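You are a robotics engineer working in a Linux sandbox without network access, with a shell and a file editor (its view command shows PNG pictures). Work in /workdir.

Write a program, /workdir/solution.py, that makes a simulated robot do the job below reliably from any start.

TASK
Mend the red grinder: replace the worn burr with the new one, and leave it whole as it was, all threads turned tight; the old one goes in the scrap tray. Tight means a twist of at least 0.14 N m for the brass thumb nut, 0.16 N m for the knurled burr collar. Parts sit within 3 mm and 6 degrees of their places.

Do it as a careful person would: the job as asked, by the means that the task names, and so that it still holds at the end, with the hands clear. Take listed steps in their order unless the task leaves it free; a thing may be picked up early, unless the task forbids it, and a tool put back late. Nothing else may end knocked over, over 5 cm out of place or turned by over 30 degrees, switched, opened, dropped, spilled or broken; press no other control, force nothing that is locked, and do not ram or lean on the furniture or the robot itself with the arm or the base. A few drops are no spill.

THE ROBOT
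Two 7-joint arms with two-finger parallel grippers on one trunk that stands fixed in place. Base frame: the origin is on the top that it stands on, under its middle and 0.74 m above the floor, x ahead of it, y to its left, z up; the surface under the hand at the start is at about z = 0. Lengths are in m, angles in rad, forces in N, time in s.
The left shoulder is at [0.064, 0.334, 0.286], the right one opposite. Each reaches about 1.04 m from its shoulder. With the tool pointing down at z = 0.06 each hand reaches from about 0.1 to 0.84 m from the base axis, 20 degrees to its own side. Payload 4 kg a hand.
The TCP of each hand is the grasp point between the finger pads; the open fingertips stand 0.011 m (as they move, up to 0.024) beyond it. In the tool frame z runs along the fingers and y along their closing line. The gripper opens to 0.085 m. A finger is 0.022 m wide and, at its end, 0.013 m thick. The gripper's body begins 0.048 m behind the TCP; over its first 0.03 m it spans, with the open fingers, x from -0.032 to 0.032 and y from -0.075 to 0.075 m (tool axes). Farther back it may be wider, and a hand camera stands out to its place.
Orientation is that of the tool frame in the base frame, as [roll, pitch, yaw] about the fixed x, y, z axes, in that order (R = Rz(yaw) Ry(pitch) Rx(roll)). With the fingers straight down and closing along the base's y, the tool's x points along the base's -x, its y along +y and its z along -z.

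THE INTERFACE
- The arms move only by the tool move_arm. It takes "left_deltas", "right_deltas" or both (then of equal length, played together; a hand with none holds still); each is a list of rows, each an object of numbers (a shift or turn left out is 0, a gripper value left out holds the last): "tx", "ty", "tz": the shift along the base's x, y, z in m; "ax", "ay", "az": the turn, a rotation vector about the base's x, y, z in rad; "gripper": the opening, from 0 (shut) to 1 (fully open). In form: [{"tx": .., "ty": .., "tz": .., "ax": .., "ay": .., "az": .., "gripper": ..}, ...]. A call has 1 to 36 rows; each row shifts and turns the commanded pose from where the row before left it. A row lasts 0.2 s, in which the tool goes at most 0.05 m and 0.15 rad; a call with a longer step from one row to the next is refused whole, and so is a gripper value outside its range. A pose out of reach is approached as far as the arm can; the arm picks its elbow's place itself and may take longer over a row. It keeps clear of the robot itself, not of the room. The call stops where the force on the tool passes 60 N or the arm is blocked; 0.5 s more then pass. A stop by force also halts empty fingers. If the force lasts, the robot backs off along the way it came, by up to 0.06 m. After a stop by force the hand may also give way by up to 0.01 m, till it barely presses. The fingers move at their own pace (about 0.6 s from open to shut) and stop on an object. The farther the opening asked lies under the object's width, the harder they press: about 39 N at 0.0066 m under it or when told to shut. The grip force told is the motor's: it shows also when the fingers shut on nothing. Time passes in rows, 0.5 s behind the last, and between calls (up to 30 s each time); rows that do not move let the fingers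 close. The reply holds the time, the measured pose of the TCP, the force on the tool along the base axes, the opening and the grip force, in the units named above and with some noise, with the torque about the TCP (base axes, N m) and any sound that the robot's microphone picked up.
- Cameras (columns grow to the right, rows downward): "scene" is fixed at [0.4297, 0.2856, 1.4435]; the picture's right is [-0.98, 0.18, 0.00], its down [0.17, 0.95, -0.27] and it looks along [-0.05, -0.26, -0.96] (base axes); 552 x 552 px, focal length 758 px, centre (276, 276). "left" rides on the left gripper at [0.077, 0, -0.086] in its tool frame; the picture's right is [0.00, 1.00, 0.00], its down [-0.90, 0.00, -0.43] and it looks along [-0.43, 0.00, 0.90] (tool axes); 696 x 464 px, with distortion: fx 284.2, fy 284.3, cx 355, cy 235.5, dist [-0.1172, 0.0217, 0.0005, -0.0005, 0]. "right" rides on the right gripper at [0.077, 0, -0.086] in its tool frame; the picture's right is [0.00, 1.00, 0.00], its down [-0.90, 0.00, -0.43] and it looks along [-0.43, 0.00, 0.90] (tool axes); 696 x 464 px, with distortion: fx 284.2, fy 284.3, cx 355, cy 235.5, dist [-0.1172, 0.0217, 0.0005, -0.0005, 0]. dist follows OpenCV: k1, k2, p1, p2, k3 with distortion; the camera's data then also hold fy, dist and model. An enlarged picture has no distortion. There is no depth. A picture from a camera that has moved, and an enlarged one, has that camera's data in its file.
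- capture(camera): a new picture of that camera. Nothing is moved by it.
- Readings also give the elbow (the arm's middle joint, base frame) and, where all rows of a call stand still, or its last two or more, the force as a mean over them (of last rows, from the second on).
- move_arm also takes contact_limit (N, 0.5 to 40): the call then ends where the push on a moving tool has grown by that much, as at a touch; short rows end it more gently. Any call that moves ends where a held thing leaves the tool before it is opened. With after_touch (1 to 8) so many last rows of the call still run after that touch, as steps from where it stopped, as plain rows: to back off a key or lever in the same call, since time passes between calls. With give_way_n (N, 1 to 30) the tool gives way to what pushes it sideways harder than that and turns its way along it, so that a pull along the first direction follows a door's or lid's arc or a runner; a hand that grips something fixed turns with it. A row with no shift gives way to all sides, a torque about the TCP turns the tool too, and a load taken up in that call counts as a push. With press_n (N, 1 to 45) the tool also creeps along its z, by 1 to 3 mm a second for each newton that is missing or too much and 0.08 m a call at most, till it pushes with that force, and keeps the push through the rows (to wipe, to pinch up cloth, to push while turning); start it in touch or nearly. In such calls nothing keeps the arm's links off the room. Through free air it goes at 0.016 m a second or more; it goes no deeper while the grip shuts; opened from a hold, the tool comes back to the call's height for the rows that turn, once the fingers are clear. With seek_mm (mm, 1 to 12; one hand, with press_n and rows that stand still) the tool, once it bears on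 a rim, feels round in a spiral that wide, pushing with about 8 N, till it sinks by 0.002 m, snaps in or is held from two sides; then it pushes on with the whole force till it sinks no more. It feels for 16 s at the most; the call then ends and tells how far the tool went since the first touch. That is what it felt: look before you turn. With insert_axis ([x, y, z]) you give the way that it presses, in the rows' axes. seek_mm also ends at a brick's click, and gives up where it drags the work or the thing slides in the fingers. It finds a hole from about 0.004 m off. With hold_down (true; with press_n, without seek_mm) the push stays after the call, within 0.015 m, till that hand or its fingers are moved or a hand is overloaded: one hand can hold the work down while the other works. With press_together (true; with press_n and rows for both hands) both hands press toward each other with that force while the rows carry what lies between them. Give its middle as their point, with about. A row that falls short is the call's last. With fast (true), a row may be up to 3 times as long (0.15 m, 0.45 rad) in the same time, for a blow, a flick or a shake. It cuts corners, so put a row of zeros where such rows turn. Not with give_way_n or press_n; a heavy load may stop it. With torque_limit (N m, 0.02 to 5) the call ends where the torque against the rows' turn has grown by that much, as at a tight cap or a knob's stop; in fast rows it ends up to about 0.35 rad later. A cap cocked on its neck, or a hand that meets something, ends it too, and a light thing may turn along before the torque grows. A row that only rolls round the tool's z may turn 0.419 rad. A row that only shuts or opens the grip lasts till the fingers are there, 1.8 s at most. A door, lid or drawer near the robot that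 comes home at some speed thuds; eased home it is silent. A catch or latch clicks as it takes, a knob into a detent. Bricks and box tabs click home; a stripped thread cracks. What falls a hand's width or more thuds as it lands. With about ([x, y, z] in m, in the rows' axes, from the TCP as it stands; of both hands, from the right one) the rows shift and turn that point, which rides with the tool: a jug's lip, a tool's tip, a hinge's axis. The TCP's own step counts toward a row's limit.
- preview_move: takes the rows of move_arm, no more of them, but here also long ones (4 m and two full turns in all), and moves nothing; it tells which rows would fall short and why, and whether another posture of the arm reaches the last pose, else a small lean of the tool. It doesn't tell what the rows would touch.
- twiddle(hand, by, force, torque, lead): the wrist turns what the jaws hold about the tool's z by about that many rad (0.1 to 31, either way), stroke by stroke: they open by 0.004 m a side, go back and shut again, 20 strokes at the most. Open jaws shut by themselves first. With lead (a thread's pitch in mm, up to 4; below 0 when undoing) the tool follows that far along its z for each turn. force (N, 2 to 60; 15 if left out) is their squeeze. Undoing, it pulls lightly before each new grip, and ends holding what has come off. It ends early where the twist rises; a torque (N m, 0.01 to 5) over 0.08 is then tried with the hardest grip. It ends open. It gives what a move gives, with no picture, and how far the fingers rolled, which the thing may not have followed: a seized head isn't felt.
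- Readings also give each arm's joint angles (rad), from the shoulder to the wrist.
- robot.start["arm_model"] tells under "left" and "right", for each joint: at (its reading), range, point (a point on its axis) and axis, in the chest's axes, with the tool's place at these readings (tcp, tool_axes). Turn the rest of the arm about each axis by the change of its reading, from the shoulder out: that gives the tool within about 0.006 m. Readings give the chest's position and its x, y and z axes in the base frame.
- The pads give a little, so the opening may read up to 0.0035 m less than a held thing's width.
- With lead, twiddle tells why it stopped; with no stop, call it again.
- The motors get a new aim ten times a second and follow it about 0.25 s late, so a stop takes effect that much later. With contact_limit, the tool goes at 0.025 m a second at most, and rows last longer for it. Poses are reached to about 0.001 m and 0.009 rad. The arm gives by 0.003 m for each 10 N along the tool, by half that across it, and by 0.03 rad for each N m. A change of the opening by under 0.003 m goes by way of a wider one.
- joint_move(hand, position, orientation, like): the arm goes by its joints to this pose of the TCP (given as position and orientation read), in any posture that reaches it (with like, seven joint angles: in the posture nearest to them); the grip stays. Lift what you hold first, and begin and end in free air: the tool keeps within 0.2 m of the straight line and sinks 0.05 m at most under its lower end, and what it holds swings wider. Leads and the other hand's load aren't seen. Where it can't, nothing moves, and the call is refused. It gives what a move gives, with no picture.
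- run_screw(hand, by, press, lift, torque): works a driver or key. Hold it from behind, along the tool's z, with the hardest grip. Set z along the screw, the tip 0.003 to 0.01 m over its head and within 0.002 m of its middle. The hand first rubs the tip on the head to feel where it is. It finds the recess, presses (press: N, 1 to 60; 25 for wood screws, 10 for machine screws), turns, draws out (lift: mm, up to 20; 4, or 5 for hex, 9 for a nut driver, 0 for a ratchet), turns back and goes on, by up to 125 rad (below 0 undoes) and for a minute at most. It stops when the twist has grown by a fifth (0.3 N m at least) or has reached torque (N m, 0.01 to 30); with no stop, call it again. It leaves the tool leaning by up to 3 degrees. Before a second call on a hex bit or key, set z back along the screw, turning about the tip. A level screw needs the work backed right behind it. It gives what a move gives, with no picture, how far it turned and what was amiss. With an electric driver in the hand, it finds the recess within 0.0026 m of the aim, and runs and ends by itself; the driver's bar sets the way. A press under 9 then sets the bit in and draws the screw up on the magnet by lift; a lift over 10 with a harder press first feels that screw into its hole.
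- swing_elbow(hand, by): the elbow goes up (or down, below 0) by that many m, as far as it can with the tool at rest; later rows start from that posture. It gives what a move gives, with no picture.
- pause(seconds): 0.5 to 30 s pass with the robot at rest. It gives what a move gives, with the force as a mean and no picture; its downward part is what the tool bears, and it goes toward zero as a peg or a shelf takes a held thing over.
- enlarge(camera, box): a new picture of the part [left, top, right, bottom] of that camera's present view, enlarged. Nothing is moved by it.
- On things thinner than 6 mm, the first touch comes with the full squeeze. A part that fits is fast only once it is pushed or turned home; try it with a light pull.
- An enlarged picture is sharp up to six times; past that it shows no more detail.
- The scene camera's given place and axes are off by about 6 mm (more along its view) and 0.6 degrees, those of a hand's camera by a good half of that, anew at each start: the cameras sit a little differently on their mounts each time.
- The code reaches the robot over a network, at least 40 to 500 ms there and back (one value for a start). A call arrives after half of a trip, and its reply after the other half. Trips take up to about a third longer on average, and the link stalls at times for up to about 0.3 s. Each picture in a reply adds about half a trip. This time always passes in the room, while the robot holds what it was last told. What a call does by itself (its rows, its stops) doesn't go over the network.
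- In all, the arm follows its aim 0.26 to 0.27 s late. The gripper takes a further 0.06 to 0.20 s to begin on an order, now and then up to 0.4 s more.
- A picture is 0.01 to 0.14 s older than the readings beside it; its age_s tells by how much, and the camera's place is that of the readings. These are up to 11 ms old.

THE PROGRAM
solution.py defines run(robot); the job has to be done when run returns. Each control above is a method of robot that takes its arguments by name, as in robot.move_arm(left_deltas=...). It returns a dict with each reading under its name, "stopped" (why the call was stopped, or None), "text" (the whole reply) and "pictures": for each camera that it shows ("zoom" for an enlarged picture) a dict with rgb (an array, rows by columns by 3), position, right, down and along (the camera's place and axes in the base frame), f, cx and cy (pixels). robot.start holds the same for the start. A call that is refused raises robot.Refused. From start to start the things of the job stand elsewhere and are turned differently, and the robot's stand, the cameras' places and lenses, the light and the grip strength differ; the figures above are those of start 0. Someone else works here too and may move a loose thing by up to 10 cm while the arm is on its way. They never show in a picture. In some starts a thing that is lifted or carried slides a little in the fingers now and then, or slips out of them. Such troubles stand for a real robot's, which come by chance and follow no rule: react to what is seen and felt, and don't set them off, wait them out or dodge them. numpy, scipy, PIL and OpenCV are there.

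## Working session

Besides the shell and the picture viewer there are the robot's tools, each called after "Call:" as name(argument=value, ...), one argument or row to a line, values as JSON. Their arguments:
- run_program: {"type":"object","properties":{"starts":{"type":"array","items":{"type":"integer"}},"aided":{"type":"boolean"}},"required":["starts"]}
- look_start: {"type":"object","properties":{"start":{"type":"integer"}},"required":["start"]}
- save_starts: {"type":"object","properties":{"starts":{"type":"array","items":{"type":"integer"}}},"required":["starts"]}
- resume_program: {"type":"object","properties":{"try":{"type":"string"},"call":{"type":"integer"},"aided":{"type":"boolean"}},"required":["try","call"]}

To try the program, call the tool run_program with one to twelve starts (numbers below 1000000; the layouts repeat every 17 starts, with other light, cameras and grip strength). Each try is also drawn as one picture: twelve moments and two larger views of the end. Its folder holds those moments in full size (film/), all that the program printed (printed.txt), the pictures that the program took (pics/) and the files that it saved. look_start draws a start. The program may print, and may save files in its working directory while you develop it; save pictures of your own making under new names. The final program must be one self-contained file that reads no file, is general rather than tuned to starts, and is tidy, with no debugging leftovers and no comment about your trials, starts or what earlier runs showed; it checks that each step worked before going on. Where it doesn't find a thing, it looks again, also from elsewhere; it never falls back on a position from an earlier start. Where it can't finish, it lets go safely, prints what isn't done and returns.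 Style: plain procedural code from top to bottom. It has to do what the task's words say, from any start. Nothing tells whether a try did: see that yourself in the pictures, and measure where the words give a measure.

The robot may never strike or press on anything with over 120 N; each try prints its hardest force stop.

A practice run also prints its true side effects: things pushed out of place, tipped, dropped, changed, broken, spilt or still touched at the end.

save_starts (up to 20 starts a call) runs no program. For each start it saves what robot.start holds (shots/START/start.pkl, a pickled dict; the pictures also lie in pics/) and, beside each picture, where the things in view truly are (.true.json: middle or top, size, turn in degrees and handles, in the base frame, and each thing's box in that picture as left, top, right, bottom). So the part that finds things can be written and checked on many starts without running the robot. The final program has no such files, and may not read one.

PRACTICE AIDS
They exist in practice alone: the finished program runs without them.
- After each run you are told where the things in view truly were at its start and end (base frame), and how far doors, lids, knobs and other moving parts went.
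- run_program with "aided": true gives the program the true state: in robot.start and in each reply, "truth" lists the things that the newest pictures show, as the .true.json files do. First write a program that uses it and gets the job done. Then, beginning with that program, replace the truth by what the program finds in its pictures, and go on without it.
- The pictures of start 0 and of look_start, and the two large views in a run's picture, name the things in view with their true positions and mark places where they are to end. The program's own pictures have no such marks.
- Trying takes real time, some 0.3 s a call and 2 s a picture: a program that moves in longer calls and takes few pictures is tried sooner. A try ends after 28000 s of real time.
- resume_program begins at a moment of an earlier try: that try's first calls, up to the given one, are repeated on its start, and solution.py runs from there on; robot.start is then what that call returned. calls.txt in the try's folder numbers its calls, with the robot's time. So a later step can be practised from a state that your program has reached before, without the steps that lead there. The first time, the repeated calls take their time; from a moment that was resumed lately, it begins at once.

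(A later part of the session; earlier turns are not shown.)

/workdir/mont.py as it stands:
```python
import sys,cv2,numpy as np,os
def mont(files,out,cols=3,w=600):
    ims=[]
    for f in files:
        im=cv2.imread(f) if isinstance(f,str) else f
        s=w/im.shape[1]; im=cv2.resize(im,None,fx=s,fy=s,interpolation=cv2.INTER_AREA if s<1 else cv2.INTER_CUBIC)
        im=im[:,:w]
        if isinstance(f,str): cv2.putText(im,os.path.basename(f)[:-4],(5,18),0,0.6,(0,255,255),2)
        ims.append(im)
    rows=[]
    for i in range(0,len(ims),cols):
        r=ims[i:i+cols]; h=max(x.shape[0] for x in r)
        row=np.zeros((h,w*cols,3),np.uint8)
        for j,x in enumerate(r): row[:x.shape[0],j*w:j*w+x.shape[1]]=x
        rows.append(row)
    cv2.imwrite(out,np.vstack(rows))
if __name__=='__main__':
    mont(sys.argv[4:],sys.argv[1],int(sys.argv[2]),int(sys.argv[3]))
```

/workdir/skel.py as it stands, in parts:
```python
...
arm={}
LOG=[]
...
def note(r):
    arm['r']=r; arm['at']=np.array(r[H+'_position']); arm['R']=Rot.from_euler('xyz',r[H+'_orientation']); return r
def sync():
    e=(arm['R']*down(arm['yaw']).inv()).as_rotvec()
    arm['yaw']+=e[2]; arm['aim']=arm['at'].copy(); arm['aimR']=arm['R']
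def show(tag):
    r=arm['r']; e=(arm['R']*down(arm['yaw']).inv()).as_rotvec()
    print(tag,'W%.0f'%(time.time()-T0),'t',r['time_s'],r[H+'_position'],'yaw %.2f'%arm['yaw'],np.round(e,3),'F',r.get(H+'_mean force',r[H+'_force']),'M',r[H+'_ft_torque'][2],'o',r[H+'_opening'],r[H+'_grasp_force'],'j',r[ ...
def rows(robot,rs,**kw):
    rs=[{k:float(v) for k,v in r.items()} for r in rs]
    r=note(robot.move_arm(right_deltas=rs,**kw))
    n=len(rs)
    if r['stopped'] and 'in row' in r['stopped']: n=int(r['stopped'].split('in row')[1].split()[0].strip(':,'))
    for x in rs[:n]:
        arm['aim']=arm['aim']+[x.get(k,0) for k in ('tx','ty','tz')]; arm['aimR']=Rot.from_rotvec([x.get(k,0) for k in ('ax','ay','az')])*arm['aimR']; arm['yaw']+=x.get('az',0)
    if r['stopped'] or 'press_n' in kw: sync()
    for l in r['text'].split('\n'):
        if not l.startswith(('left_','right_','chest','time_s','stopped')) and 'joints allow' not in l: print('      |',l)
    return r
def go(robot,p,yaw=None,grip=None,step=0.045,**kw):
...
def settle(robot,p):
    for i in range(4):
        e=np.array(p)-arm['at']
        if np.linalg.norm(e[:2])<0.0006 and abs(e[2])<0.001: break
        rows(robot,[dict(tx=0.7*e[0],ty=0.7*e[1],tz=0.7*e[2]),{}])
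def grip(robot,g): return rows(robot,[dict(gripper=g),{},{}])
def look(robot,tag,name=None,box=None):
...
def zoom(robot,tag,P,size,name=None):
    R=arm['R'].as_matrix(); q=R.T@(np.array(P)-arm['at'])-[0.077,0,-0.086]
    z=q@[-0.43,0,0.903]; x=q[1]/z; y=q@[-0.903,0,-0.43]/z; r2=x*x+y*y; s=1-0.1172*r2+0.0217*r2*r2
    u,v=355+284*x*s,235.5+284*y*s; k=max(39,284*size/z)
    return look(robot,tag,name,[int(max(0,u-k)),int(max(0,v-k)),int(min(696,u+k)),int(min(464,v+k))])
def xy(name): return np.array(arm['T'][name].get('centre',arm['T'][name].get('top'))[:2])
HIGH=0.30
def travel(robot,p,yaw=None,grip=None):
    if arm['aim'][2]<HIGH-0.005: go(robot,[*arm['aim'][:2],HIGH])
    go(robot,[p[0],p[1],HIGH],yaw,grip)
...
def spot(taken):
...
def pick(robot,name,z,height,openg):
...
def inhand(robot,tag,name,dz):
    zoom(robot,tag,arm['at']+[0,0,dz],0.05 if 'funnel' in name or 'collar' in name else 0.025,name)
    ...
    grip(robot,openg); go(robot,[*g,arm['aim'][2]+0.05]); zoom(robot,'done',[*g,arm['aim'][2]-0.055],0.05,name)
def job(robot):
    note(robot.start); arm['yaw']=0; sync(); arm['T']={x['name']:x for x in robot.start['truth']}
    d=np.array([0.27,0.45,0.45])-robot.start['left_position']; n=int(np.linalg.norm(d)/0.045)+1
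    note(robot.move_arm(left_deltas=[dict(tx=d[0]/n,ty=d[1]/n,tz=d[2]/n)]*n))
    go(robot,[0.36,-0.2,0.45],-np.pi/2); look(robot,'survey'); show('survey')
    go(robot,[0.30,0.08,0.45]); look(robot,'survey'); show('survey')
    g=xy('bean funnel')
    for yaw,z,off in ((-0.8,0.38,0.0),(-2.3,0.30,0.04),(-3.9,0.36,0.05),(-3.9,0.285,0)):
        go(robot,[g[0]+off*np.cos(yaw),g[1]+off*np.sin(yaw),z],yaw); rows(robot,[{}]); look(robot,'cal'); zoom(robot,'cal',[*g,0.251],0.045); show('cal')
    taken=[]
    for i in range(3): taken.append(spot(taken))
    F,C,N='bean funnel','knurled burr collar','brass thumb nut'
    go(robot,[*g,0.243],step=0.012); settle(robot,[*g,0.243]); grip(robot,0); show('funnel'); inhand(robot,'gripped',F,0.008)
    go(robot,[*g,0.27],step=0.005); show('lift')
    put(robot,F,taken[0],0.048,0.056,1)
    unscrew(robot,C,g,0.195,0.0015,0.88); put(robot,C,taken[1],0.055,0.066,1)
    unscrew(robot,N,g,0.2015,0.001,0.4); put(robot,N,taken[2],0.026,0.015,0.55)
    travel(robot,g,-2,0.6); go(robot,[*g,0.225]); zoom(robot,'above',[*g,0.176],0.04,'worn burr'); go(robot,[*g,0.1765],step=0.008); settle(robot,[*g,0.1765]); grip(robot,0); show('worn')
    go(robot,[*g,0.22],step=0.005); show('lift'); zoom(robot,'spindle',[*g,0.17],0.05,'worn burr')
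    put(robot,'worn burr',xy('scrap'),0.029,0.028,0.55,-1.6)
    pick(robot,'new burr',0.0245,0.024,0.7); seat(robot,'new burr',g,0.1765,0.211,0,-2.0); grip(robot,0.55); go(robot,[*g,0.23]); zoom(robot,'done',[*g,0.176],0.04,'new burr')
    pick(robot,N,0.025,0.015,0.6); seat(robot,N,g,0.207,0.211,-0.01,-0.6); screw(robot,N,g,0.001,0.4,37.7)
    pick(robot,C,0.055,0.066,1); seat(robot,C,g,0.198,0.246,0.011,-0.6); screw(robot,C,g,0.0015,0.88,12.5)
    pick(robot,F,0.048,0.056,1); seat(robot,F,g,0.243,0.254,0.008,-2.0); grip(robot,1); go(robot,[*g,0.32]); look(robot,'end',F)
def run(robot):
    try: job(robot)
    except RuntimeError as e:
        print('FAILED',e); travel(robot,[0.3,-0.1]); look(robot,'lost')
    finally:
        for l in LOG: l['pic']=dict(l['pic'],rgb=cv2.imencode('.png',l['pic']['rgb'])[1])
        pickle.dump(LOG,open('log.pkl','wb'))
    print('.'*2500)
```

```bash
cd /workdir; grep -v "head pan" runs/009_start2/printed.txt | head -16 | cut -c1-230; head -40 runs/009_start2/calls.txt | tail -22 | tr '\n' ';'; echo; tail -12 runs/009_start12/calls.txt | tr '\n' ';'; grep -E "^(undo|screw|tight|seat|pull)" runs/009_start4/printed.txt | cut -c1-170; python3 -c "
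import pickle
for i in range(17):
    s=pickle.load(open(f'shots/{i}/start.pkl','rb')); print(i,s['right_joint angles'],s['left_joint angles'],[k for k in s if 'head' in k])"
```

```text
survey W11 t 7.8 [0.3591, -0.1994, 0.4501] yaw -1.57 [-0.     0.001  0.   ] F [-0.2, 0.2, 0.0] M 0.01 o 0.085 0.1 j -0.599 -1.189 1.011  
survey W16 t 11.7 [0.3004, 0.0782, 0.4517] yaw -1.57 [-0.     0.001  0.   ] F [-0.1, -0.3, 0.1] M 0.0 o 0.085 0.0 j 0.625 -1.002 0.218  
cal W26 t 16.8 [0.311, -0.1771, 0.3792] yaw -0.80 [-0.001  0.001 -0.003] F [0.21, 0.01, 0.01] M 0.02 o 0.085 0.0 j -0.827 -1.82 1.337  
cal W35 t 22.9 [0.2863, -0.2061, 0.2994] yaw -2.30 [-0.004 -0.001  0.001] F [-0.2, -0.05, 0.08] M 0.01 o 0.085 0.1 j -1.422 -2.042 0.168  
cal W45 t 28.8 [0.2758, -0.1407, 0.3602] yaw -3.90 [ 0.004 -0.001  0.005] F [-0.14, -0.01, -0.11] M 0.0 o 0.085 0.1 j -1.548 -2.258 -1.471  
cal W52 t 33.0 [0.3125, -0.1753, 0.2841] yaw -3.90 [0.003 0.    0.004] F [0.07, 0.15, 0.03] M -0.03 o 0.085 0.0 j -1.634 -2.07 -1.175  
spot (np.float64(0.09599715101458973), array([ 0.2 , -0.04]))
spot (np.float64(0.09599515293675277), array([ 0.54, -0.22]))
spot (np.float64(0.09599115976871116), array([0.32, 0.02]))
funnel W57 t 38.5 [0.3127, -0.1761, 0.2426] yaw -3.90 [-0.     0.     0.001] F [-0.13, 0.04, 0.14] M 0.0 o 0.0595 44.3 j -1.731 -2.115 -1.091  
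    gripped bean funnel ([0.312, -0.176, 0.223], 84.0, 0, 'rel', array([ -0.7,   0.1, -19.6]))
lift W65 t 41.5 [0.3125, -0.1753, 0.2696] yaw -3.90 [ 0.001 -0.001  0.001] F [0.0, 0.4, -0.6] M -0.01 o 0.0595 44.5 j -1.679 -2.101 -1.154  
      | heard: thud
carried W76 t 48.6 [0.2003, -0.0397, 0.2993] yaw -0.80 [-0.    -0.003  0.   ] F [-0.3, -0.3, -1.3] M 0.02 o 0.0001 34.7 j -1.496 -2.498 1.358 stopped in row 22 (right hand): the held thing left the tool; the commanded pose is now 
    carried bean funnel ([0.173, -0.027, 0.029], -119.0, 73, 'rel', array([ -27.3,   12.7, -270.3]))
put W83 t 52.8 [0.2046, -0.0365, 0.074] yaw -0.80 [ 0.021  0.008 -0.   ] F [-0.1, 1.6, -0.1] M -0.02 o 0.0001 34.7 j -1.749 -2.653 1.817 stopped in row 2 (right hand): the force on the tool changed by as much as was asked; the com
19 33.0 s move_arm;20 33.6 s capture;21 34.4 s enlarge;22 36.5 s move_arm;23 38.5 s move_arm;24 38.9 s enlarge;25 41.5 s move_arm;26 42.6 s move_arm;27 48.6 s move_arm;28 49.0 s capture;29 51.5 s move_arm;30 52.8 s move_arm;31 55.1 s move_arm;32 56.5 s move_arm;33 56.9 s capture;34 57.7 s enlarge;35 59.9 s move_arm;36 66.5 s move_arm;37 67.9 s move_arm;38 68.4 s enlarge;39 70.6 s move_arm;40 72.0 s move_arm;
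112 293.2 s move_arm;113 294.6 s move_arm;114 296.0 s move_arm;115 297.9 s move_arm;116 298.4 s enlarge;117 301.1 s move_arm;118 303.7 s move_arm;119 305.0 s move_arm;120 305.5 s enlarge;121 307.1 s move_arm;122 309.3 s move_arm;123 309.7 s capture;undo W106 t 61.6 [0.4972, -0.1645, 0.1964] yaw -0.50 [-0.003 -0.004  0.004] F [-2.82, -1.35, -5.91] M 0.0 o 0.0593 48.7 j -0.34 -1.457 1.471  
undo W124 t 70.7 [0.4984, -0.1652, 0.1976] yaw -0.50 [-0.001 -0.004 -0.005] F [0.53, -2.68, -5.03] M -0.03 o 0.0603 48.6 j -0.339 -1.422 1.489  
undo W139 t 79.8 [0.4977, -0.165, 0.1984] yaw -0.50 [ 0.001 -0.001 -0.001] F [-2.2, -2.31, -3.8] M -0.02 o 0.0603 48.3 j -0.337 -1.391 1.513  
pull W142 t 81.7 [0.4978, -0.165, 0.1984] yaw -0.50 [ 0.001 -0.001 -0.001] F [-2.86, -1.1, -9.47] M -0.02 o 0.0603 48.5 j -0.337 -1.391 1.515  
undo W160 t 91.8 [0.4983, -0.164, 0.2005] yaw -0.50 [-0.006 -0.003 -0.003] F [-0.01, -1.65, -2.05] M 0.06 o 0.0594 48.9 j -0.326 -1.372 1.522  
pull W164 t 93.6 [0.4979, -0.1642, 0.2029] yaw -0.50 [-0.002 -0.001 -0.003] F [0.25, -0.79, -2.65] M 0.04 o 0.0594 48.9 j -0.328 -1.375 1.527  
undo W223 t 129.4 [0.4979, -0.1646, 0.2028] yaw -0.50 [-0.003 -0.004  0.004] F [1.86, -2.08, -7.33] M -0.02 o 0.0194 49.0 j -0.342 -1.567 1.422  
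undo W244 t 138.6 [0.497, -0.1643, 0.204] yaw -0.50 [ 0.    -0.003  0.006] F [-2.17, 3.46, -5.85] M 0.01 o 0.0194 48.8 j -0.344 -1.56 1.428  
undo W265 t 147.7 [0.4982, -0.165, 0.2054] yaw -0.50 [ 0.001 -0.006  0.001] F [1.95, -1.04, -6.34] M -0.01 o 0.0194 48.6 j -0.346 -1.518 1.449  
undo W283 t 156.9 [0.4975, -0.1648, 0.2059] yaw -0.50 [-0.001 -0.004  0.004] F [1.11, 4.6, -7.66] M 0.0 o 0.0194 49.0 j -0.344 -1.503 1.463  
undo W296 t 166.1 [0.4972, -0.1646, 0.207] yaw -0.50 [-0.     0.003  0.002] F [-1.46, 2.29, -5.76] M -0.01 o 0.0194 49.0 j -0.34 -1.473 1.484  
undo W311 t 175.0 [0.497, -0.1646, 0.2075] yaw -0.50 [-0.     0.     0.006] F [-1.03, 3.62, -7.84] M 0.01 o 0.0196 49.3 j -0.34 -1.436 1.508  
undo W328 t 184.3 [0.4972, -0.1647, 0.209] yaw -0.50 [0.001 0.002 0.006] F [-0.63, 2.95, -7.11] M 0.04 o 0.0192 48.5 j -0.337 -1.41 1.527  
undo W347 t 193.5 [0.4971, -0.1648, 0.2098] yaw -0.50 [-0.001 -0.004  0.004] F [-1.38, 3.8, -7.43] M 0.03 o 0.0192 49.0 j -0.337 -1.391 1.534  
undo W363 t 202.6 [0.4972, -0.1647, 0.21] yaw -0.50 [-0.002 -0.     0.   ] F [1.34, -1.55, -8.33] M 0.03 o 0.0192 48.9 j -0.326 -1.344 1.56  
undo W378 t 211.8 [0.4966, -0.165, 0.2137] yaw -0.50 [ 0.    -0.003  0.001] F [0.04, 0.09, -0.25] M -0.01 o 0.0195 49.6 j -0.33 -1.335 1.573  
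pull W382 t 213.7 [0.4968, -0.1648, 0.2167] yaw -0.50 [ 0.    -0.003  0.001] F [-0.16, 0.2, -0.02] M 0.01 o 0.0195 48.4 j -0.33 -1.337 1.576  
seat W510 t 290.8 [0.4971, -0.1639, 0.1765] yaw -2.00 [-0.001  0.002  0.   ] F [-0.3, -1.2, 0.0] M -0.01 o 0.0339 49.0 j -0.195 -0.93 0.264 stopped in row 28 (right hand)
seat W574 t 322.7 [0.4973, -0.1638, 0.209] yaw -0.60 [-0.001  0.002  0.   ] F [-0.3, -0.1, 0.2] M 0.01 o 0.0195 49.0 j -0.311 -1.271 1.504 stopped in row 7 (right hand): 
screw 4.10 W588 t 326.9 [0.4965, -0.1642, 0.206] yaw -4.70 [-0.001 -0.002 -0.007] F [-5.5, -4.5, -6.9] M -0.02 o 0.0195 49.0 j 1.138 1.639 -1.051  
screw 8.20 W619 t 341.4 [0.4963, -0.1634, 0.2074] yaw -4.70 [ 0.    -0.004 -0.   ] F [-0.5, -4.3, -0.7] M 0.03 o 0.0193 48.9 j 1.138 1.637 -1.047  
screw 12.30 W639 t 350.9 [0.4967, -0.1643, 0.2065] yaw -4.70 [-0.002 -0.002 -0.003] F [-2.9, -6.1, 0.2] M 0.0 o 0.0191 48.7 j 1.138 1.63 -1.054  
screw 16.40 W658 t 360.1 [0.4966, -0.165, 0.2059] yaw -4.70 [-0.005 -0.004 -0.001] F [-1.0, -7.2, 0.3] M -0.02 o 0.0196 48.3 j 1.14 1.625 -1.052  
screw 20.50 W677 t 369.3 [0.4966, -0.1649, 0.205] yaw -4.70 [-0.007 -0.004 -0.003] F [-1.0, -7.0, 1.3] M 0.01 o 0.0196 48.7 j 1.14 1.613 -1.063  
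screw 24.60 W695 t 378.5 [0.4967, -0.1647, 0.2039] yaw -4.70 [-0.004 -0.002 -0.007] F [-0.8, -7.9, 1.9] M 0.02 o 0.0191 48.9 j 1.138 1.609 -1.065  
screw 28.70 W716 t 387.6 [0.4964, -0.164, 0.202] yaw -4.70 [-0.002  0.    -0.002] F [-2.4, -6.8, -1.1] M 0.04 o 0.0191 48.4 j 1.136 1.602 -1.059  
screw 32.80 W734 t 396.8 [0.4963, -0.1641, 0.2019] yaw -4.70 [-0.007 -0.002 -0.003] F [-1.1, -4.8, 2.6] M -0.01 o 0.0191 48.4 j 1.14 1.597 -1.07  
screw 36.85 W758 t 406.6 [0.4967, -0.1647, 0.2002] yaw -4.65 [-0.005 -0.002 -0.001] F [-1.7, -7.0, 0.6] M 0.02 o 0.0189 49.0 j 1.115 1.386 -1.136  
screw 39.85 W787 t 418.7 [0.496, -0.164, 0.2005] yaw -3.55 [-0.006  0.     0.   ] F [-0.6, 0.1, -1.4] M -0.05 o 0.0189 48.6 j -0.208 -0.967 -1.278 stopped in row 26 (righ
tight -3.569 0.19
tight -3.589 0.19
tight -3.609 0.23
tight -3.629 0.26
tight -3.649 0.22
tight -3.669 0.26
tight -3.689 0.25
tight -3.709 0.23
tight -3.729 0.31
seat W866 t 462.7 [0.4961, -0.164, 0.1984] yaw -0.60 [-0.001 -0.002 -0.   ] F [3.0, 1.0, -2.2] M 0.0 o 0.0596 48.2 j -0.339 -1.611 1.285 stopped in row 36 (right hand): t
screw 4.10 W879 t 466.7 [0.4965, -0.1647, 0.1975] yaw -4.70 [ 0.005 -0.002  0.004] F [5.6, 0.8, -2.4] M 0.0 o 0.0596 48.5 j 1.103 1.358 -1.189  
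screw 8.20 W907 t 481.3 [0.4966, -0.165, 0.1968] yaw -4.70 [ 0.    -0.004  0.001] F [-4.9, -1.3, -0.5] M -0.01 o 0.06 48.4 j 1.108 1.361 -1.194  
screw 12.20 W926 t 492.0 [0.4963, -0.1625, 0.196] yaw -4.60 [ 0.003 -0.003  0.004] F [-6.2, 2.6, 0.4] M 0.08 o 0.06 48.4 j 0.955 0.951 -1.337  
screw 12.39 W936 t 499.6 [0.498, -0.1653, 0.1957] yaw -0.69 [-0.004  0.001  0.   ] F [-0.7, -0.1, -0.6] M -0.2 o 0.0594 48.5 j -0.339 -1.445 1.285 stopped in row 3 (right
tight -0.715 0.25
tight -0.735 0.28
tight -0.755 0.26
tight -0.775 0.28
tight -0.795 0.31
seat W997 t 542.8 [0.4969, -0.1637, 0.2427] yaw -1.99 [-0. -0.  0.] F [-0.8, 0.5, -0.4] M 0.01 o 0.0598 48.1 j -0.297 -1.216 0.192 stopped in row 13 (right hand): the for
0 [0.496, -0.042, 0.019, 1.63, 0.0, 1.553, 2.665] [0.85, 0.236, 0.22, 1.117, -0.052, 1.794, 2.492] []
1 [1.41, -0.281, 0.724, 1.618, 0.187, 1.733, 2.466] [0.621, 0.166, -0.037, 1.304, 0.005, 1.67, 2.485] []
2 [-1.086, 0.377, -1.738, 1.553, 0.374, 1.648, 2.506] [0.569, 0.518, -0.225, 0.855, 0.113, 1.778, 2.398] ['head pan, tilt']
3 [-1.292, -0.25, -0.82, 1.45, -0.19, 1.859, -2.707] [0.422, 0.738, -0.955, 0.824, 0.597, 1.787, 2.059] []
4 [1.487, -0.175, 0.866, 1.663, 0.133, 1.592, 2.515] [0.583, 0.433, -0.065, 1.127, 0.026, 1.581, 2.499] []
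5 [0.134, 0.187, 0.707, 1.412, -0.12, 1.587, -2.58] [0.869, 0.599, 0.251, 0.857, -0.141, 1.698, 2.464] []
6 [1.515, -0.162, 0.878, 1.407, 0.129, 1.836, 2.532] [0.307, 0.148, -0.38, 1.417, 0.056, 1.587, 2.457] []
7 [1.431, -0.286, 0.735, 1.609, 0.192, 1.744, 2.457] [0.609, 0.524, -0.168, 0.915, 0.084, 1.709, 2.4] []
8 [1.412, -0.316, 0.698, 1.628, 0.206, 1.754, 2.442] [0.536, 0.496, -0.246, 1.042, 0.115, 1.616, 2.395] []
9 [-0.374, -0.049, 0.012, 1.374, 0.0, 1.815, -2.756] [0.7, 0.567, -0.073, 0.909, 0.04, 1.667, 2.384] []
10 [0.496, -0.042, 0.017, 1.635, 0.0, 1.548, 2.665] [0.714, 0.188, 0.063, 1.22, -0.012, 1.733, 2.489] []
11 [0.654, 0.23, 1.178, 1.342, -0.215, 1.707, -2.656] [0.661, 0.494, -0.028, 1.026, 0.012, 1.62, 2.457] []
12 [1.485, -0.346, 0.703, 1.536, 0.23, 1.866, 2.396] [0.51, 0.417, -0.154, 1.014, 0.063, 1.714, 2.501] []
13 [0.787, -0.075, 0.3, 1.531, 0.023, 1.682, 2.658] [0.483, 0.201, -0.248, 1.288, 0.049, 1.658, 2.421] []
14 [0.518, 0.038, -0.019, 1.367, 0.0, 1.737, 2.604] [-0.051, 0.225, -0.557, 1.461, 0.119, 1.489, 2.637] []
15 [-0.012, 0.108, 0.562, 1.44, -0.058, 1.609, -2.571] [0.88, 0.611, 0.264, 0.836, -0.152, 1.709, 2.457] []
16 [1.489, -0.253, 0.796, 1.576, 0.183, 1.742, 2.464] [0.752, 0.227, 0.075, 1.183, -0.017, 1.731, 2.461] []
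```

```bash
cd /workdir; cat > logs.py <<'EOF'
import pickle,cv2,numpy as np
def load(run):
    L=pickle.load(open(f'runs/{run}/log.pkl','rb'))
    for l in L: l['pic']['rgb']=cv2.imdecode(l['pic']['rgb'],1)
    return L
EOF
python3 -c "
from logs import *; from mont import mont
L=load('009_start2')
ims=[]
for i,l in enumerate(L):
    if 'dist' in l['pic']: continue
    im=l['pic']['rgb'][:,:,::-1].copy(); cv2.putText(im,f'{i} '+l['tag'],(10,40),0,1.3,(0,255,255),3); ims.append(im)
mont(ims[:36],'v/a.png',6,320)
"
cat > solution.py <<'EOF'
import numpy as np
from scipy.spatial.transform import Rotation as Rot
def down(yaw): return Rot.from_euler('z',yaw)*Rot.from_matrix(np.diag([-1.,1,-1]))
def run(robot):
    c=robot.start['pictures']['scene']
    def z(P,s):
        d=np.array(P)-c['position']; k=c['f']/(d@c['along']); u=c['cx']+k*d@c['right']; v=c['cy']+k*d@c['down']
        robot.enlarge(camera='scene',box=[int(max(0,u-k*s)),int(max(0,v-k*s)),int(min(552,u+k*s)),int(min(552,v+k*s))])
    z([0.476,-0.278,0.2],0.07); z([0.49,-0.26,0.1],0.13); z([0.291,-0.078,0.012],0.04)
    p=[0.33,0.0,0.2]
    d=np.array([0.27,0.2,0.6])-robot.start['left_position']; n=int(np.linalg.norm(d)/0.045)+1
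    robot.move_arm(left_deltas=[dict(tx=d[0]/n,ty=d[1]/n,tz=d[2]/n)]*n)
    r=robot.joint_move(hand='right',position=[0.33,-0.05,0.45],orientation=[float(x) for x in down(-np.pi/2).as_euler('xyz')],like=[0.5,0.1,0,1.6,0,1.4,1.0]); print(r['text'])
    r=robot.move_arm(right_deltas=[dict(ty=0.005,tz=-0.025,az=-0.125)]*10+[{}]); print(r['right_position'],r['right_orientation'])
    z([0.33,0,0.28],0.13)
    r=robot.move_arm(right_deltas=[dict(az=0.157*2)]*5+[{}]); print(r['right_position'],r['right_orientation'])
    z([0.33,0,0.28],0.13)
    r=robot.move_arm(right_deltas=[dict(gripper=0.25),{}])
    z([0.33,0,0.28],0.13)
EOF
```

```text
(no output)
```

View /workdir/v/a.png

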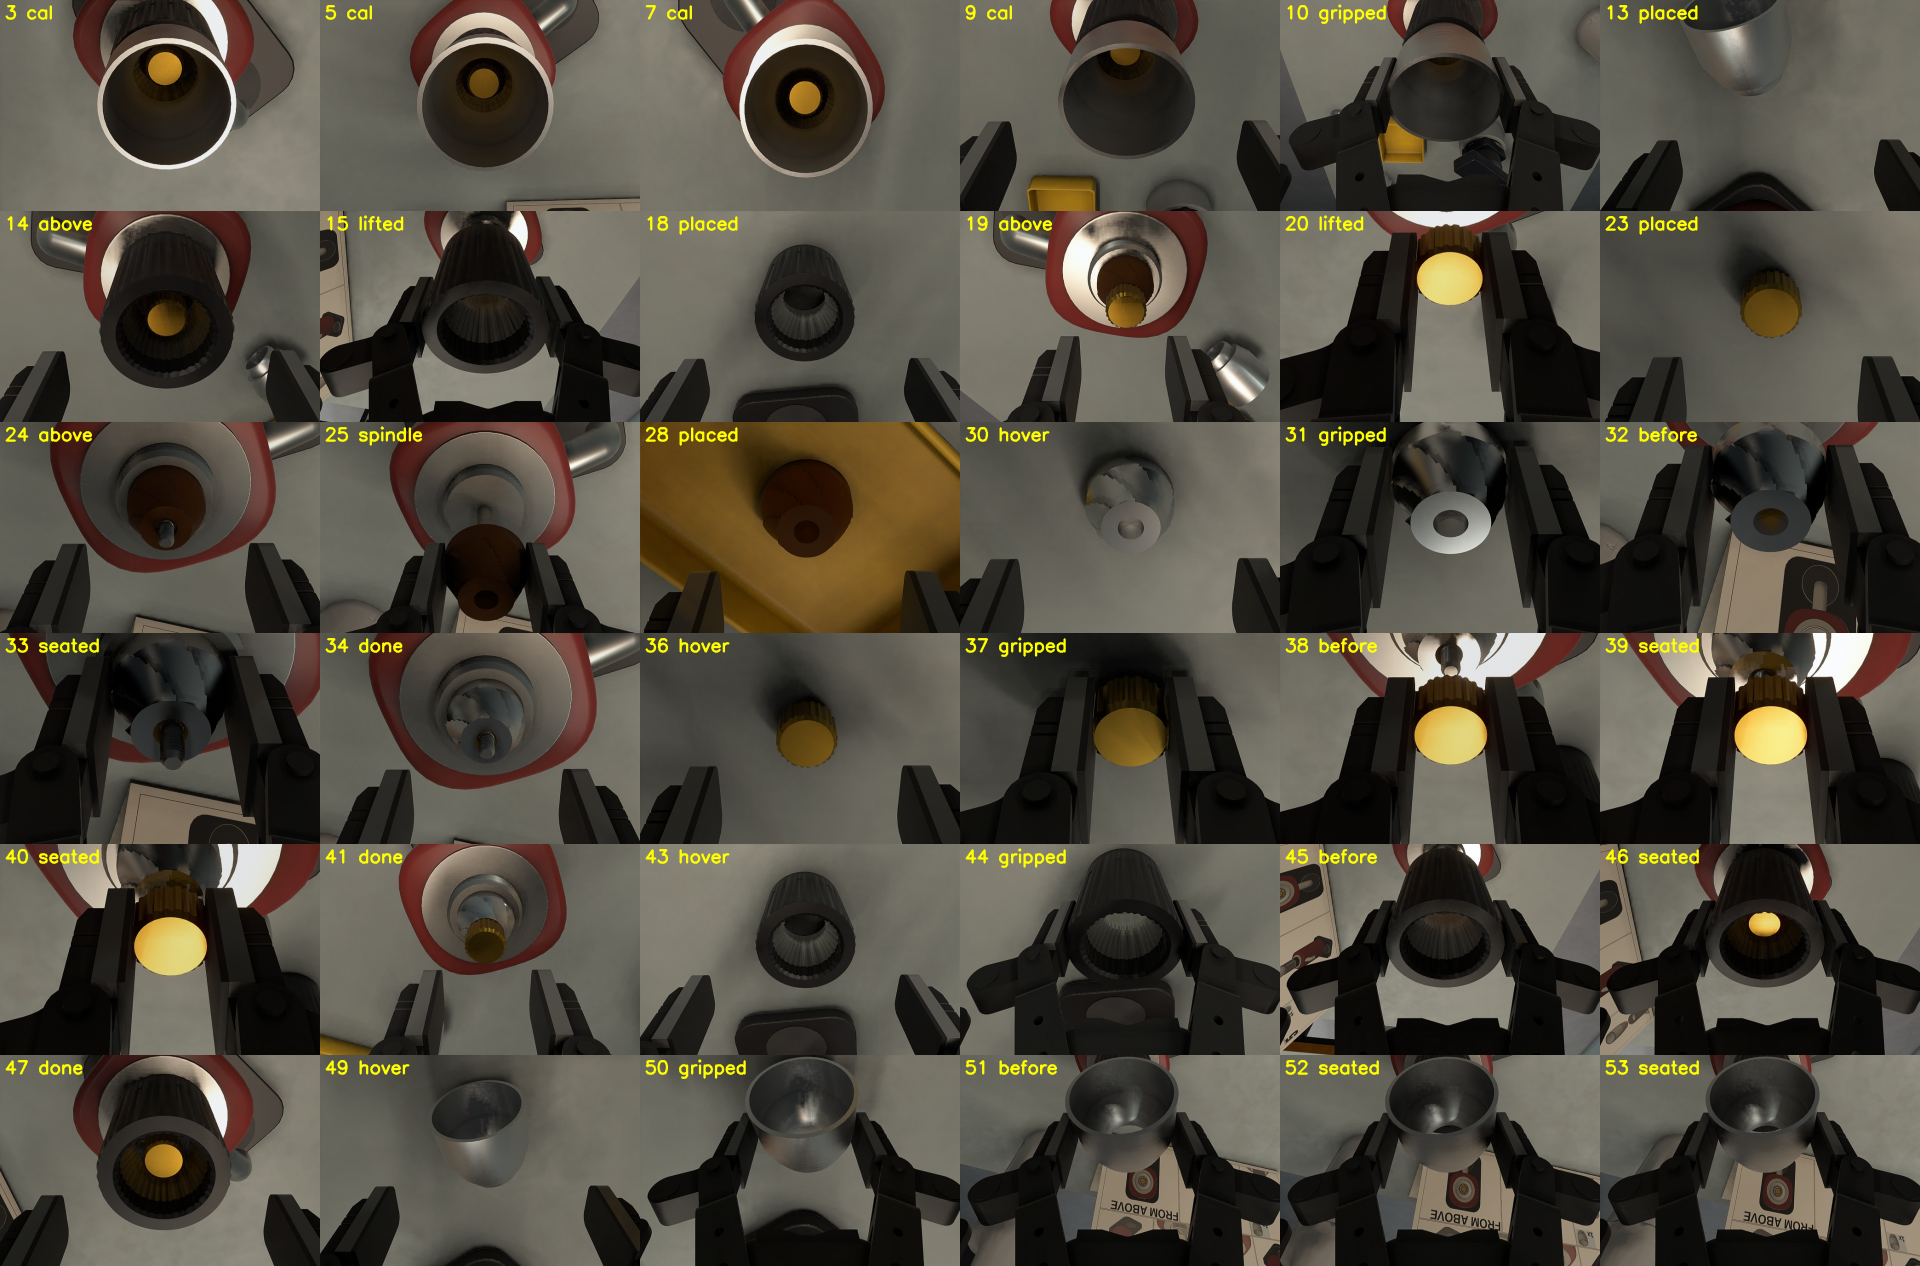

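Call:
run_program(
  starts=[5],
  aided=true,
)

```text
start 5: the program ran to its end; ended at 20 s after 11 calls; force stops 0; side effects: none; picture: runs/010_start5/film.png
truly, at the start (base frame, m): red grinder middle [0.499, -0.257, 0.093], turned 131.0 degrees; new burr middle [0.291, -0.078, 0.012], turned 137.0 degrees; bean funnel middle [0.476, -0.278, 0.223], turned 131.0 degrees; knurled burr collar middle [0.476, -0.278, 0.173], turned 131.0 degrees; scrap top [0.191, 0.064, 0.004], turned 135.0 degrees; leaflet middle [0.363, -0.545, 0.133], turned 141.0 degrees
truly, at the end (base frame, m): red grinder middle [0.499, -0.257, 0.093], turned 131.0 degrees; new burr middle [0.291, -0.078, 0.012], turned 137.0 degrees; bean funnel middle [0.476, -0.278, 0.223], turned 131.0 degrees; knurled burr collar middle [0.476, -0.278, 0.173], turned 131.0 degrees; scrap top [0.191, 0.064, 0.004], turned 135.0 degrees; scrap tray middle [0.191, 0.064, 0.014], turned 135.0 degrees
time_s: 13.7
left_position: [0.3162, 0.1375, 0.5419]
left_orientation: [3.141, 0.002, -3.141]
left_force: [-0.5, 0.4, 0.7]
left_ft_torque: [0.0, 0.0, 0.0]
left_opening: 0.0854
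left_grasp_force: 0.2
left_joint angles: [0.689, 0.099, 0.059, 0.984, -0.007, 2.056, 2.508]
left_elbow: [0.0963, 0.3082, 0.7066]
right_position: [0.3301, -0.0494, 0.4503]
right_orientation: [-3.141, 0.002, 1.572]
right_force: [0.4, 0.3, 0.5]
right_ft_torque: [0.0, 0.04, 0.0]
right_opening: 0.0853
right_grasp_force: 0.1
right_joint angles: [0.745, 0.197, -0.077, 1.178, 0.017, 1.768, 0.756]
right_elbow: [0.123, -0.2779, 0.7]
chest position: [0.0001, -0.0001, 0.2859]
chest axes: [[1.0, 0.0, 0.0], [0.0, 1.0, 0.0], [0.0, 0.0, 1.0]]
[0.3327, 0.0002, 0.1997] [3.136, 0.002, 0.319]
[0.3308, -0.0005, 0.1994] [-3.14, 0.002, 1.89]
```

```bash
cd /workdir; python3 mont.py v/a.png 3 552 runs/010_start5/pics/*zoom.png; for f in runs/010_start5/pics/*zoom.json; do cat $f; echo; done
```

```text
{"position": [0.1093, 0.6869, 0.4159], "right": [-0.9271, -0.3748, 0.0], "down": [-0.1139, 0.2818, -0.9527], "along": [0.357, -0.8833, -0.3039], "f": 4101.5, "cx": 193.8, "cy": 701.7, "age_s": 0.018}
{"position": [0.1093, 0.6869, 0.4159], "right": [-0.9271, -0.3748, 0.0], "down": [-0.1139, 0.2818, -0.9527], "along": [0.357, -0.8833, -0.3039], "f": 2267.9, "cx": 272.8, "cy": 298.7, "age_s": 0.049}
{"position": [0.1093, 0.6869, 0.4159], "right": [-0.9271, -0.3748, 0.0], "down": [-0.1139, 0.2818, -0.9527], "along": [0.357, -0.8833, -0.3039], "f": 5931.4, "cx": -535.0, "cy": -738.8, "age_s": 0.023}
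{"position": [0.1093, 0.6869, 0.4159], "right": [-0.9271, -0.3748, 0.0], "down": [-0.1139, 0.2818, -0.9527], "along": [0.357, -0.8833, -0.3039], "f": 1542.2, "cx": 165.6, "cy": 465.9, "age_s": 0.028}
{"position": [0.1093, 0.6869, 0.4159], "right": [-0.9271, -0.3748, 0.0], "down": [-0.1139, 0.2818, -0.9527], "along": [0.357, -0.8833, -0.3039], "f": 1542.2, "cx": 165.6, "cy": 465.9, "age_s": 0.039}
{"position": [0.1093, 0.6869, 0.4159], "right": [-0.9271, -0.3748, 0.0], "down": [-0.1139, 0.2818, -0.9527], "along": [0.357, -0.8833, -0.3039], "f": 1542.2, "cx": 165.6, "cy": 465.9, "age_s": 0.03}
```

View /workdir/v/a.png

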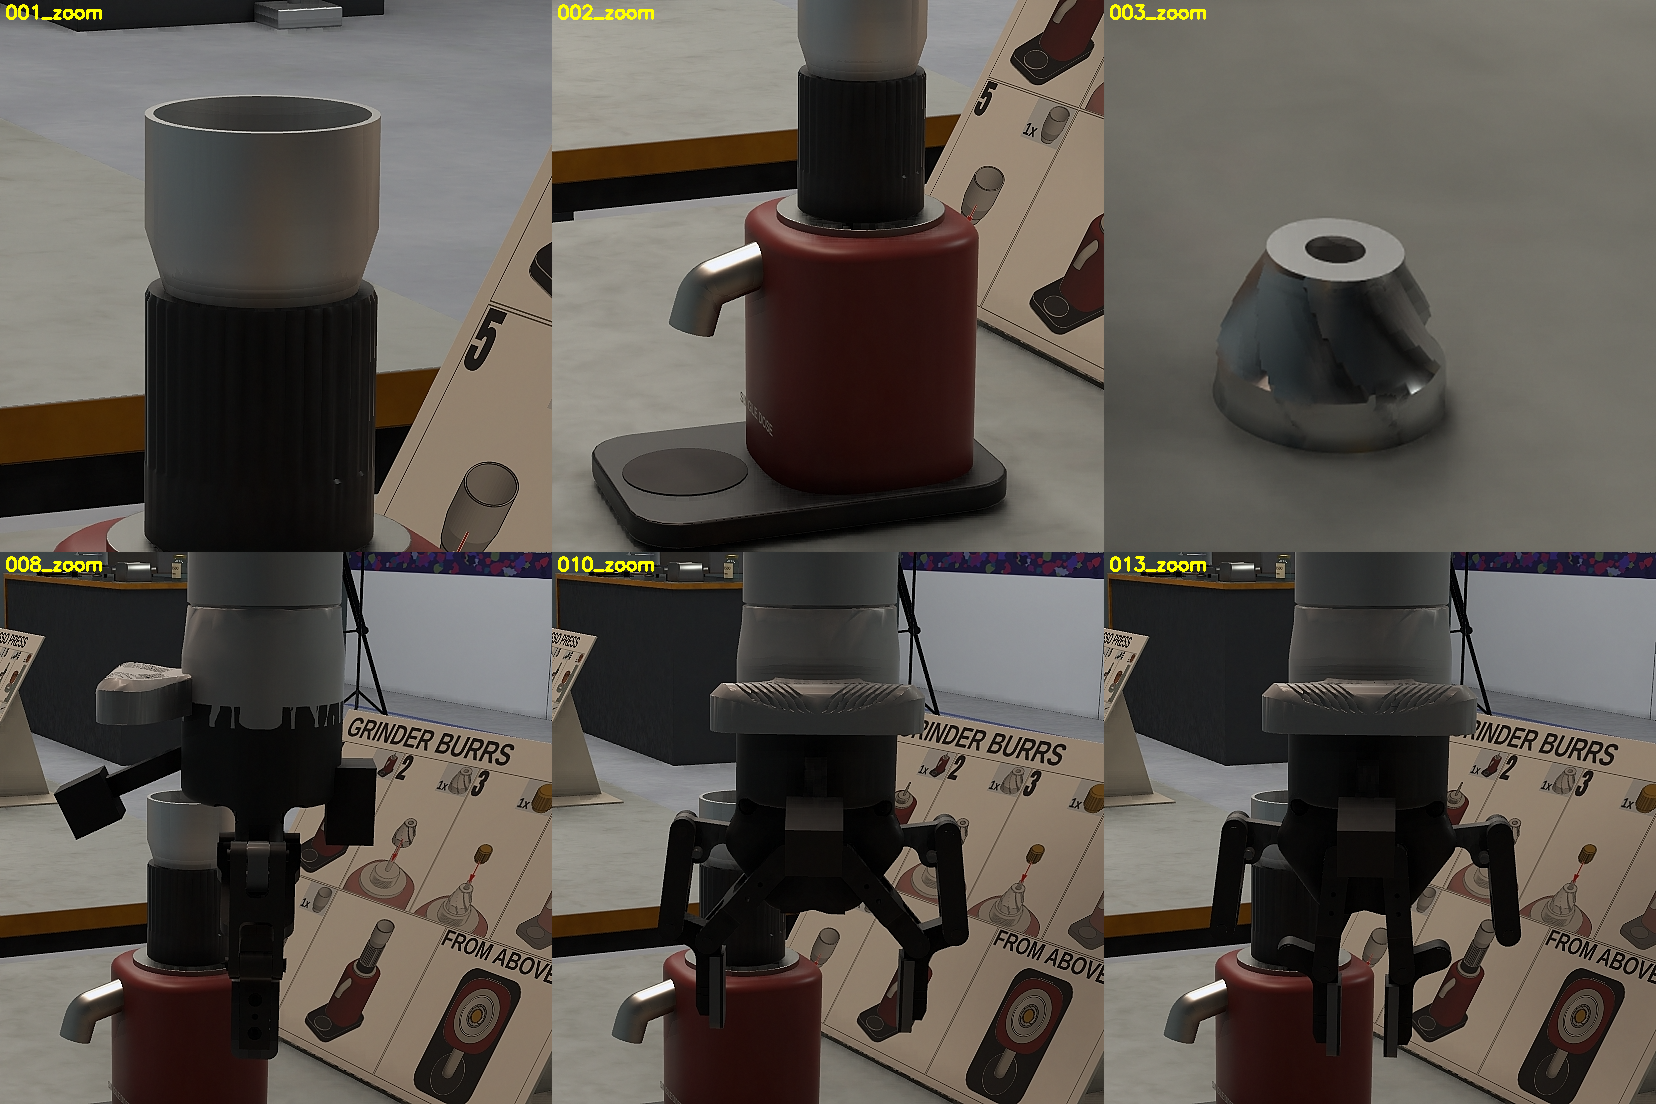

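```bash
cd /workdir; python3 - <<'EOF'
s=open('skel.py').read()
s=s.replace("and 'joints allow' not in l:","and 'joints allow' not in l and 'head pan' not in l:")
a=s.index("def job(robot):"); b=s.index("def run(robot):")
job='''def moved(tag):
    for n,t in arm['T'].items():
        c=np.array(t.get('centre',t.get('top')))
        o=arm.setdefault('old',{}).setdefault(n,c)
        if np.linalg.norm(c-o)>0.003: print('MOVED',tag,arm['r']['time_s'],n,o,c,t['yaw'],t.get('tilt')); arm['old'][n]=c
def drop(robot,name,p,z):
    travel(robot,p+[0.0,-0.08],-1.6); go(robot,[*(p+[0.0,-0.08]),z])
    rows(robot,[dict(ty=0.03)]*1+[dict(ty=0.03,gripper=1)]+[dict(ty=0.03)]*3); rows(robot,[{}]*5)
    go(robot,[*p,HIGH],-1.6); look(robot,'fell',name); zoom(robot,'fell',[*p,0.02],0.12,name); q=xy(name)
    if arm['T'][name]['centre'][2]<0: return
    for yaw in (-1.6,-3.2):
        go(robot,[q[0]+0.03*np.cos(yaw),q[1]+0.03*np.sin(yaw),HIGH],yaw); rows(robot,[{}]); zoom(robot,'fellclose',[*q,0.02],0.06,name)
def job(robot):
    note(robot.start); arm['yaw']=0; sync(); arm['T']={x['name']:x for x in robot.start['truth']}; moved('start')
    d=np.array([0.27,0.45,0.45])-robot.start['left_position']; n=int(np.linalg.norm(d)/0.045)+1
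    note(robot.move_arm(left_deltas=[dict(tx=d[0]/n,ty=d[1]/n,tz=d[2]/n)]*n))
    note(robot.joint_move(hand='right',position=[0.38,-0.2,0.45],orientation=[float(x) for x in down(-np.pi/2).as_euler('xyz')],like=[0.4,0.2,0,1.4,0,1.6,1.1])); arm['yaw']=-np.pi/2; sync()
    look(robot,'survey'); show('survey'); moved('s1')
    go(robot,[0.30,0.08,0.45]); look(robot,'survey'); show('survey'); moved('s2')
    g=xy('bean funnel')
    for yaw,z,off in ((-0.8,0.38,0.0),(-2.3,0.30,0.04),(-3.9,0.36,0.05),(-3.9,0.285,0)):
        go(robot,[g[0]+off*np.cos(yaw),g[1]+off*np.sin(yaw),z],yaw); rows(robot,[{}]); look(robot,'cal'); zoom(robot,'cal',[*g,0.251],0.045); moved('cal')
        g=xy('bean funnel')
    taken=[]
    for i in range(2): taken.append(spot(taken))
    F,C,N='bean funnel','knurled burr collar','brass thumb nut'
    go(robot,[*g,0.243],step=0.012); settle(robot,[*g,0.243]); grip(robot,0); show('funnel'); inhand(robot,'gripped',F,0.008); moved('grip')
    go(robot,[*g,0.27],step=0.005); show('lift')
    drop(robot,F,taken[0],0.25); moved('f')
    travel(robot,xy('scrap'),-1.6); look(robot,'tray'); moved('tray')
    pick(robot,'new burr',0.0245,0.024,0.7); moved('burr')
    drop(robot,'new burr',taken[1],0.22); moved('b')
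'''
open('solution.py','w').write(s[:a]+job+s[b:].replace("    print('.'*2500)\n","").replace("def run(robot):\n","def run(robot):\n    import sys; sys.stdout=open('out.txt','w')\n").replace("        pickle.dump(LOG,open('log.pkl','wb'))","        pickle.dump(LOG,open('log.pkl','wb')); sys.stdout.flush()"))
EOF
```

```text
(no output)
```

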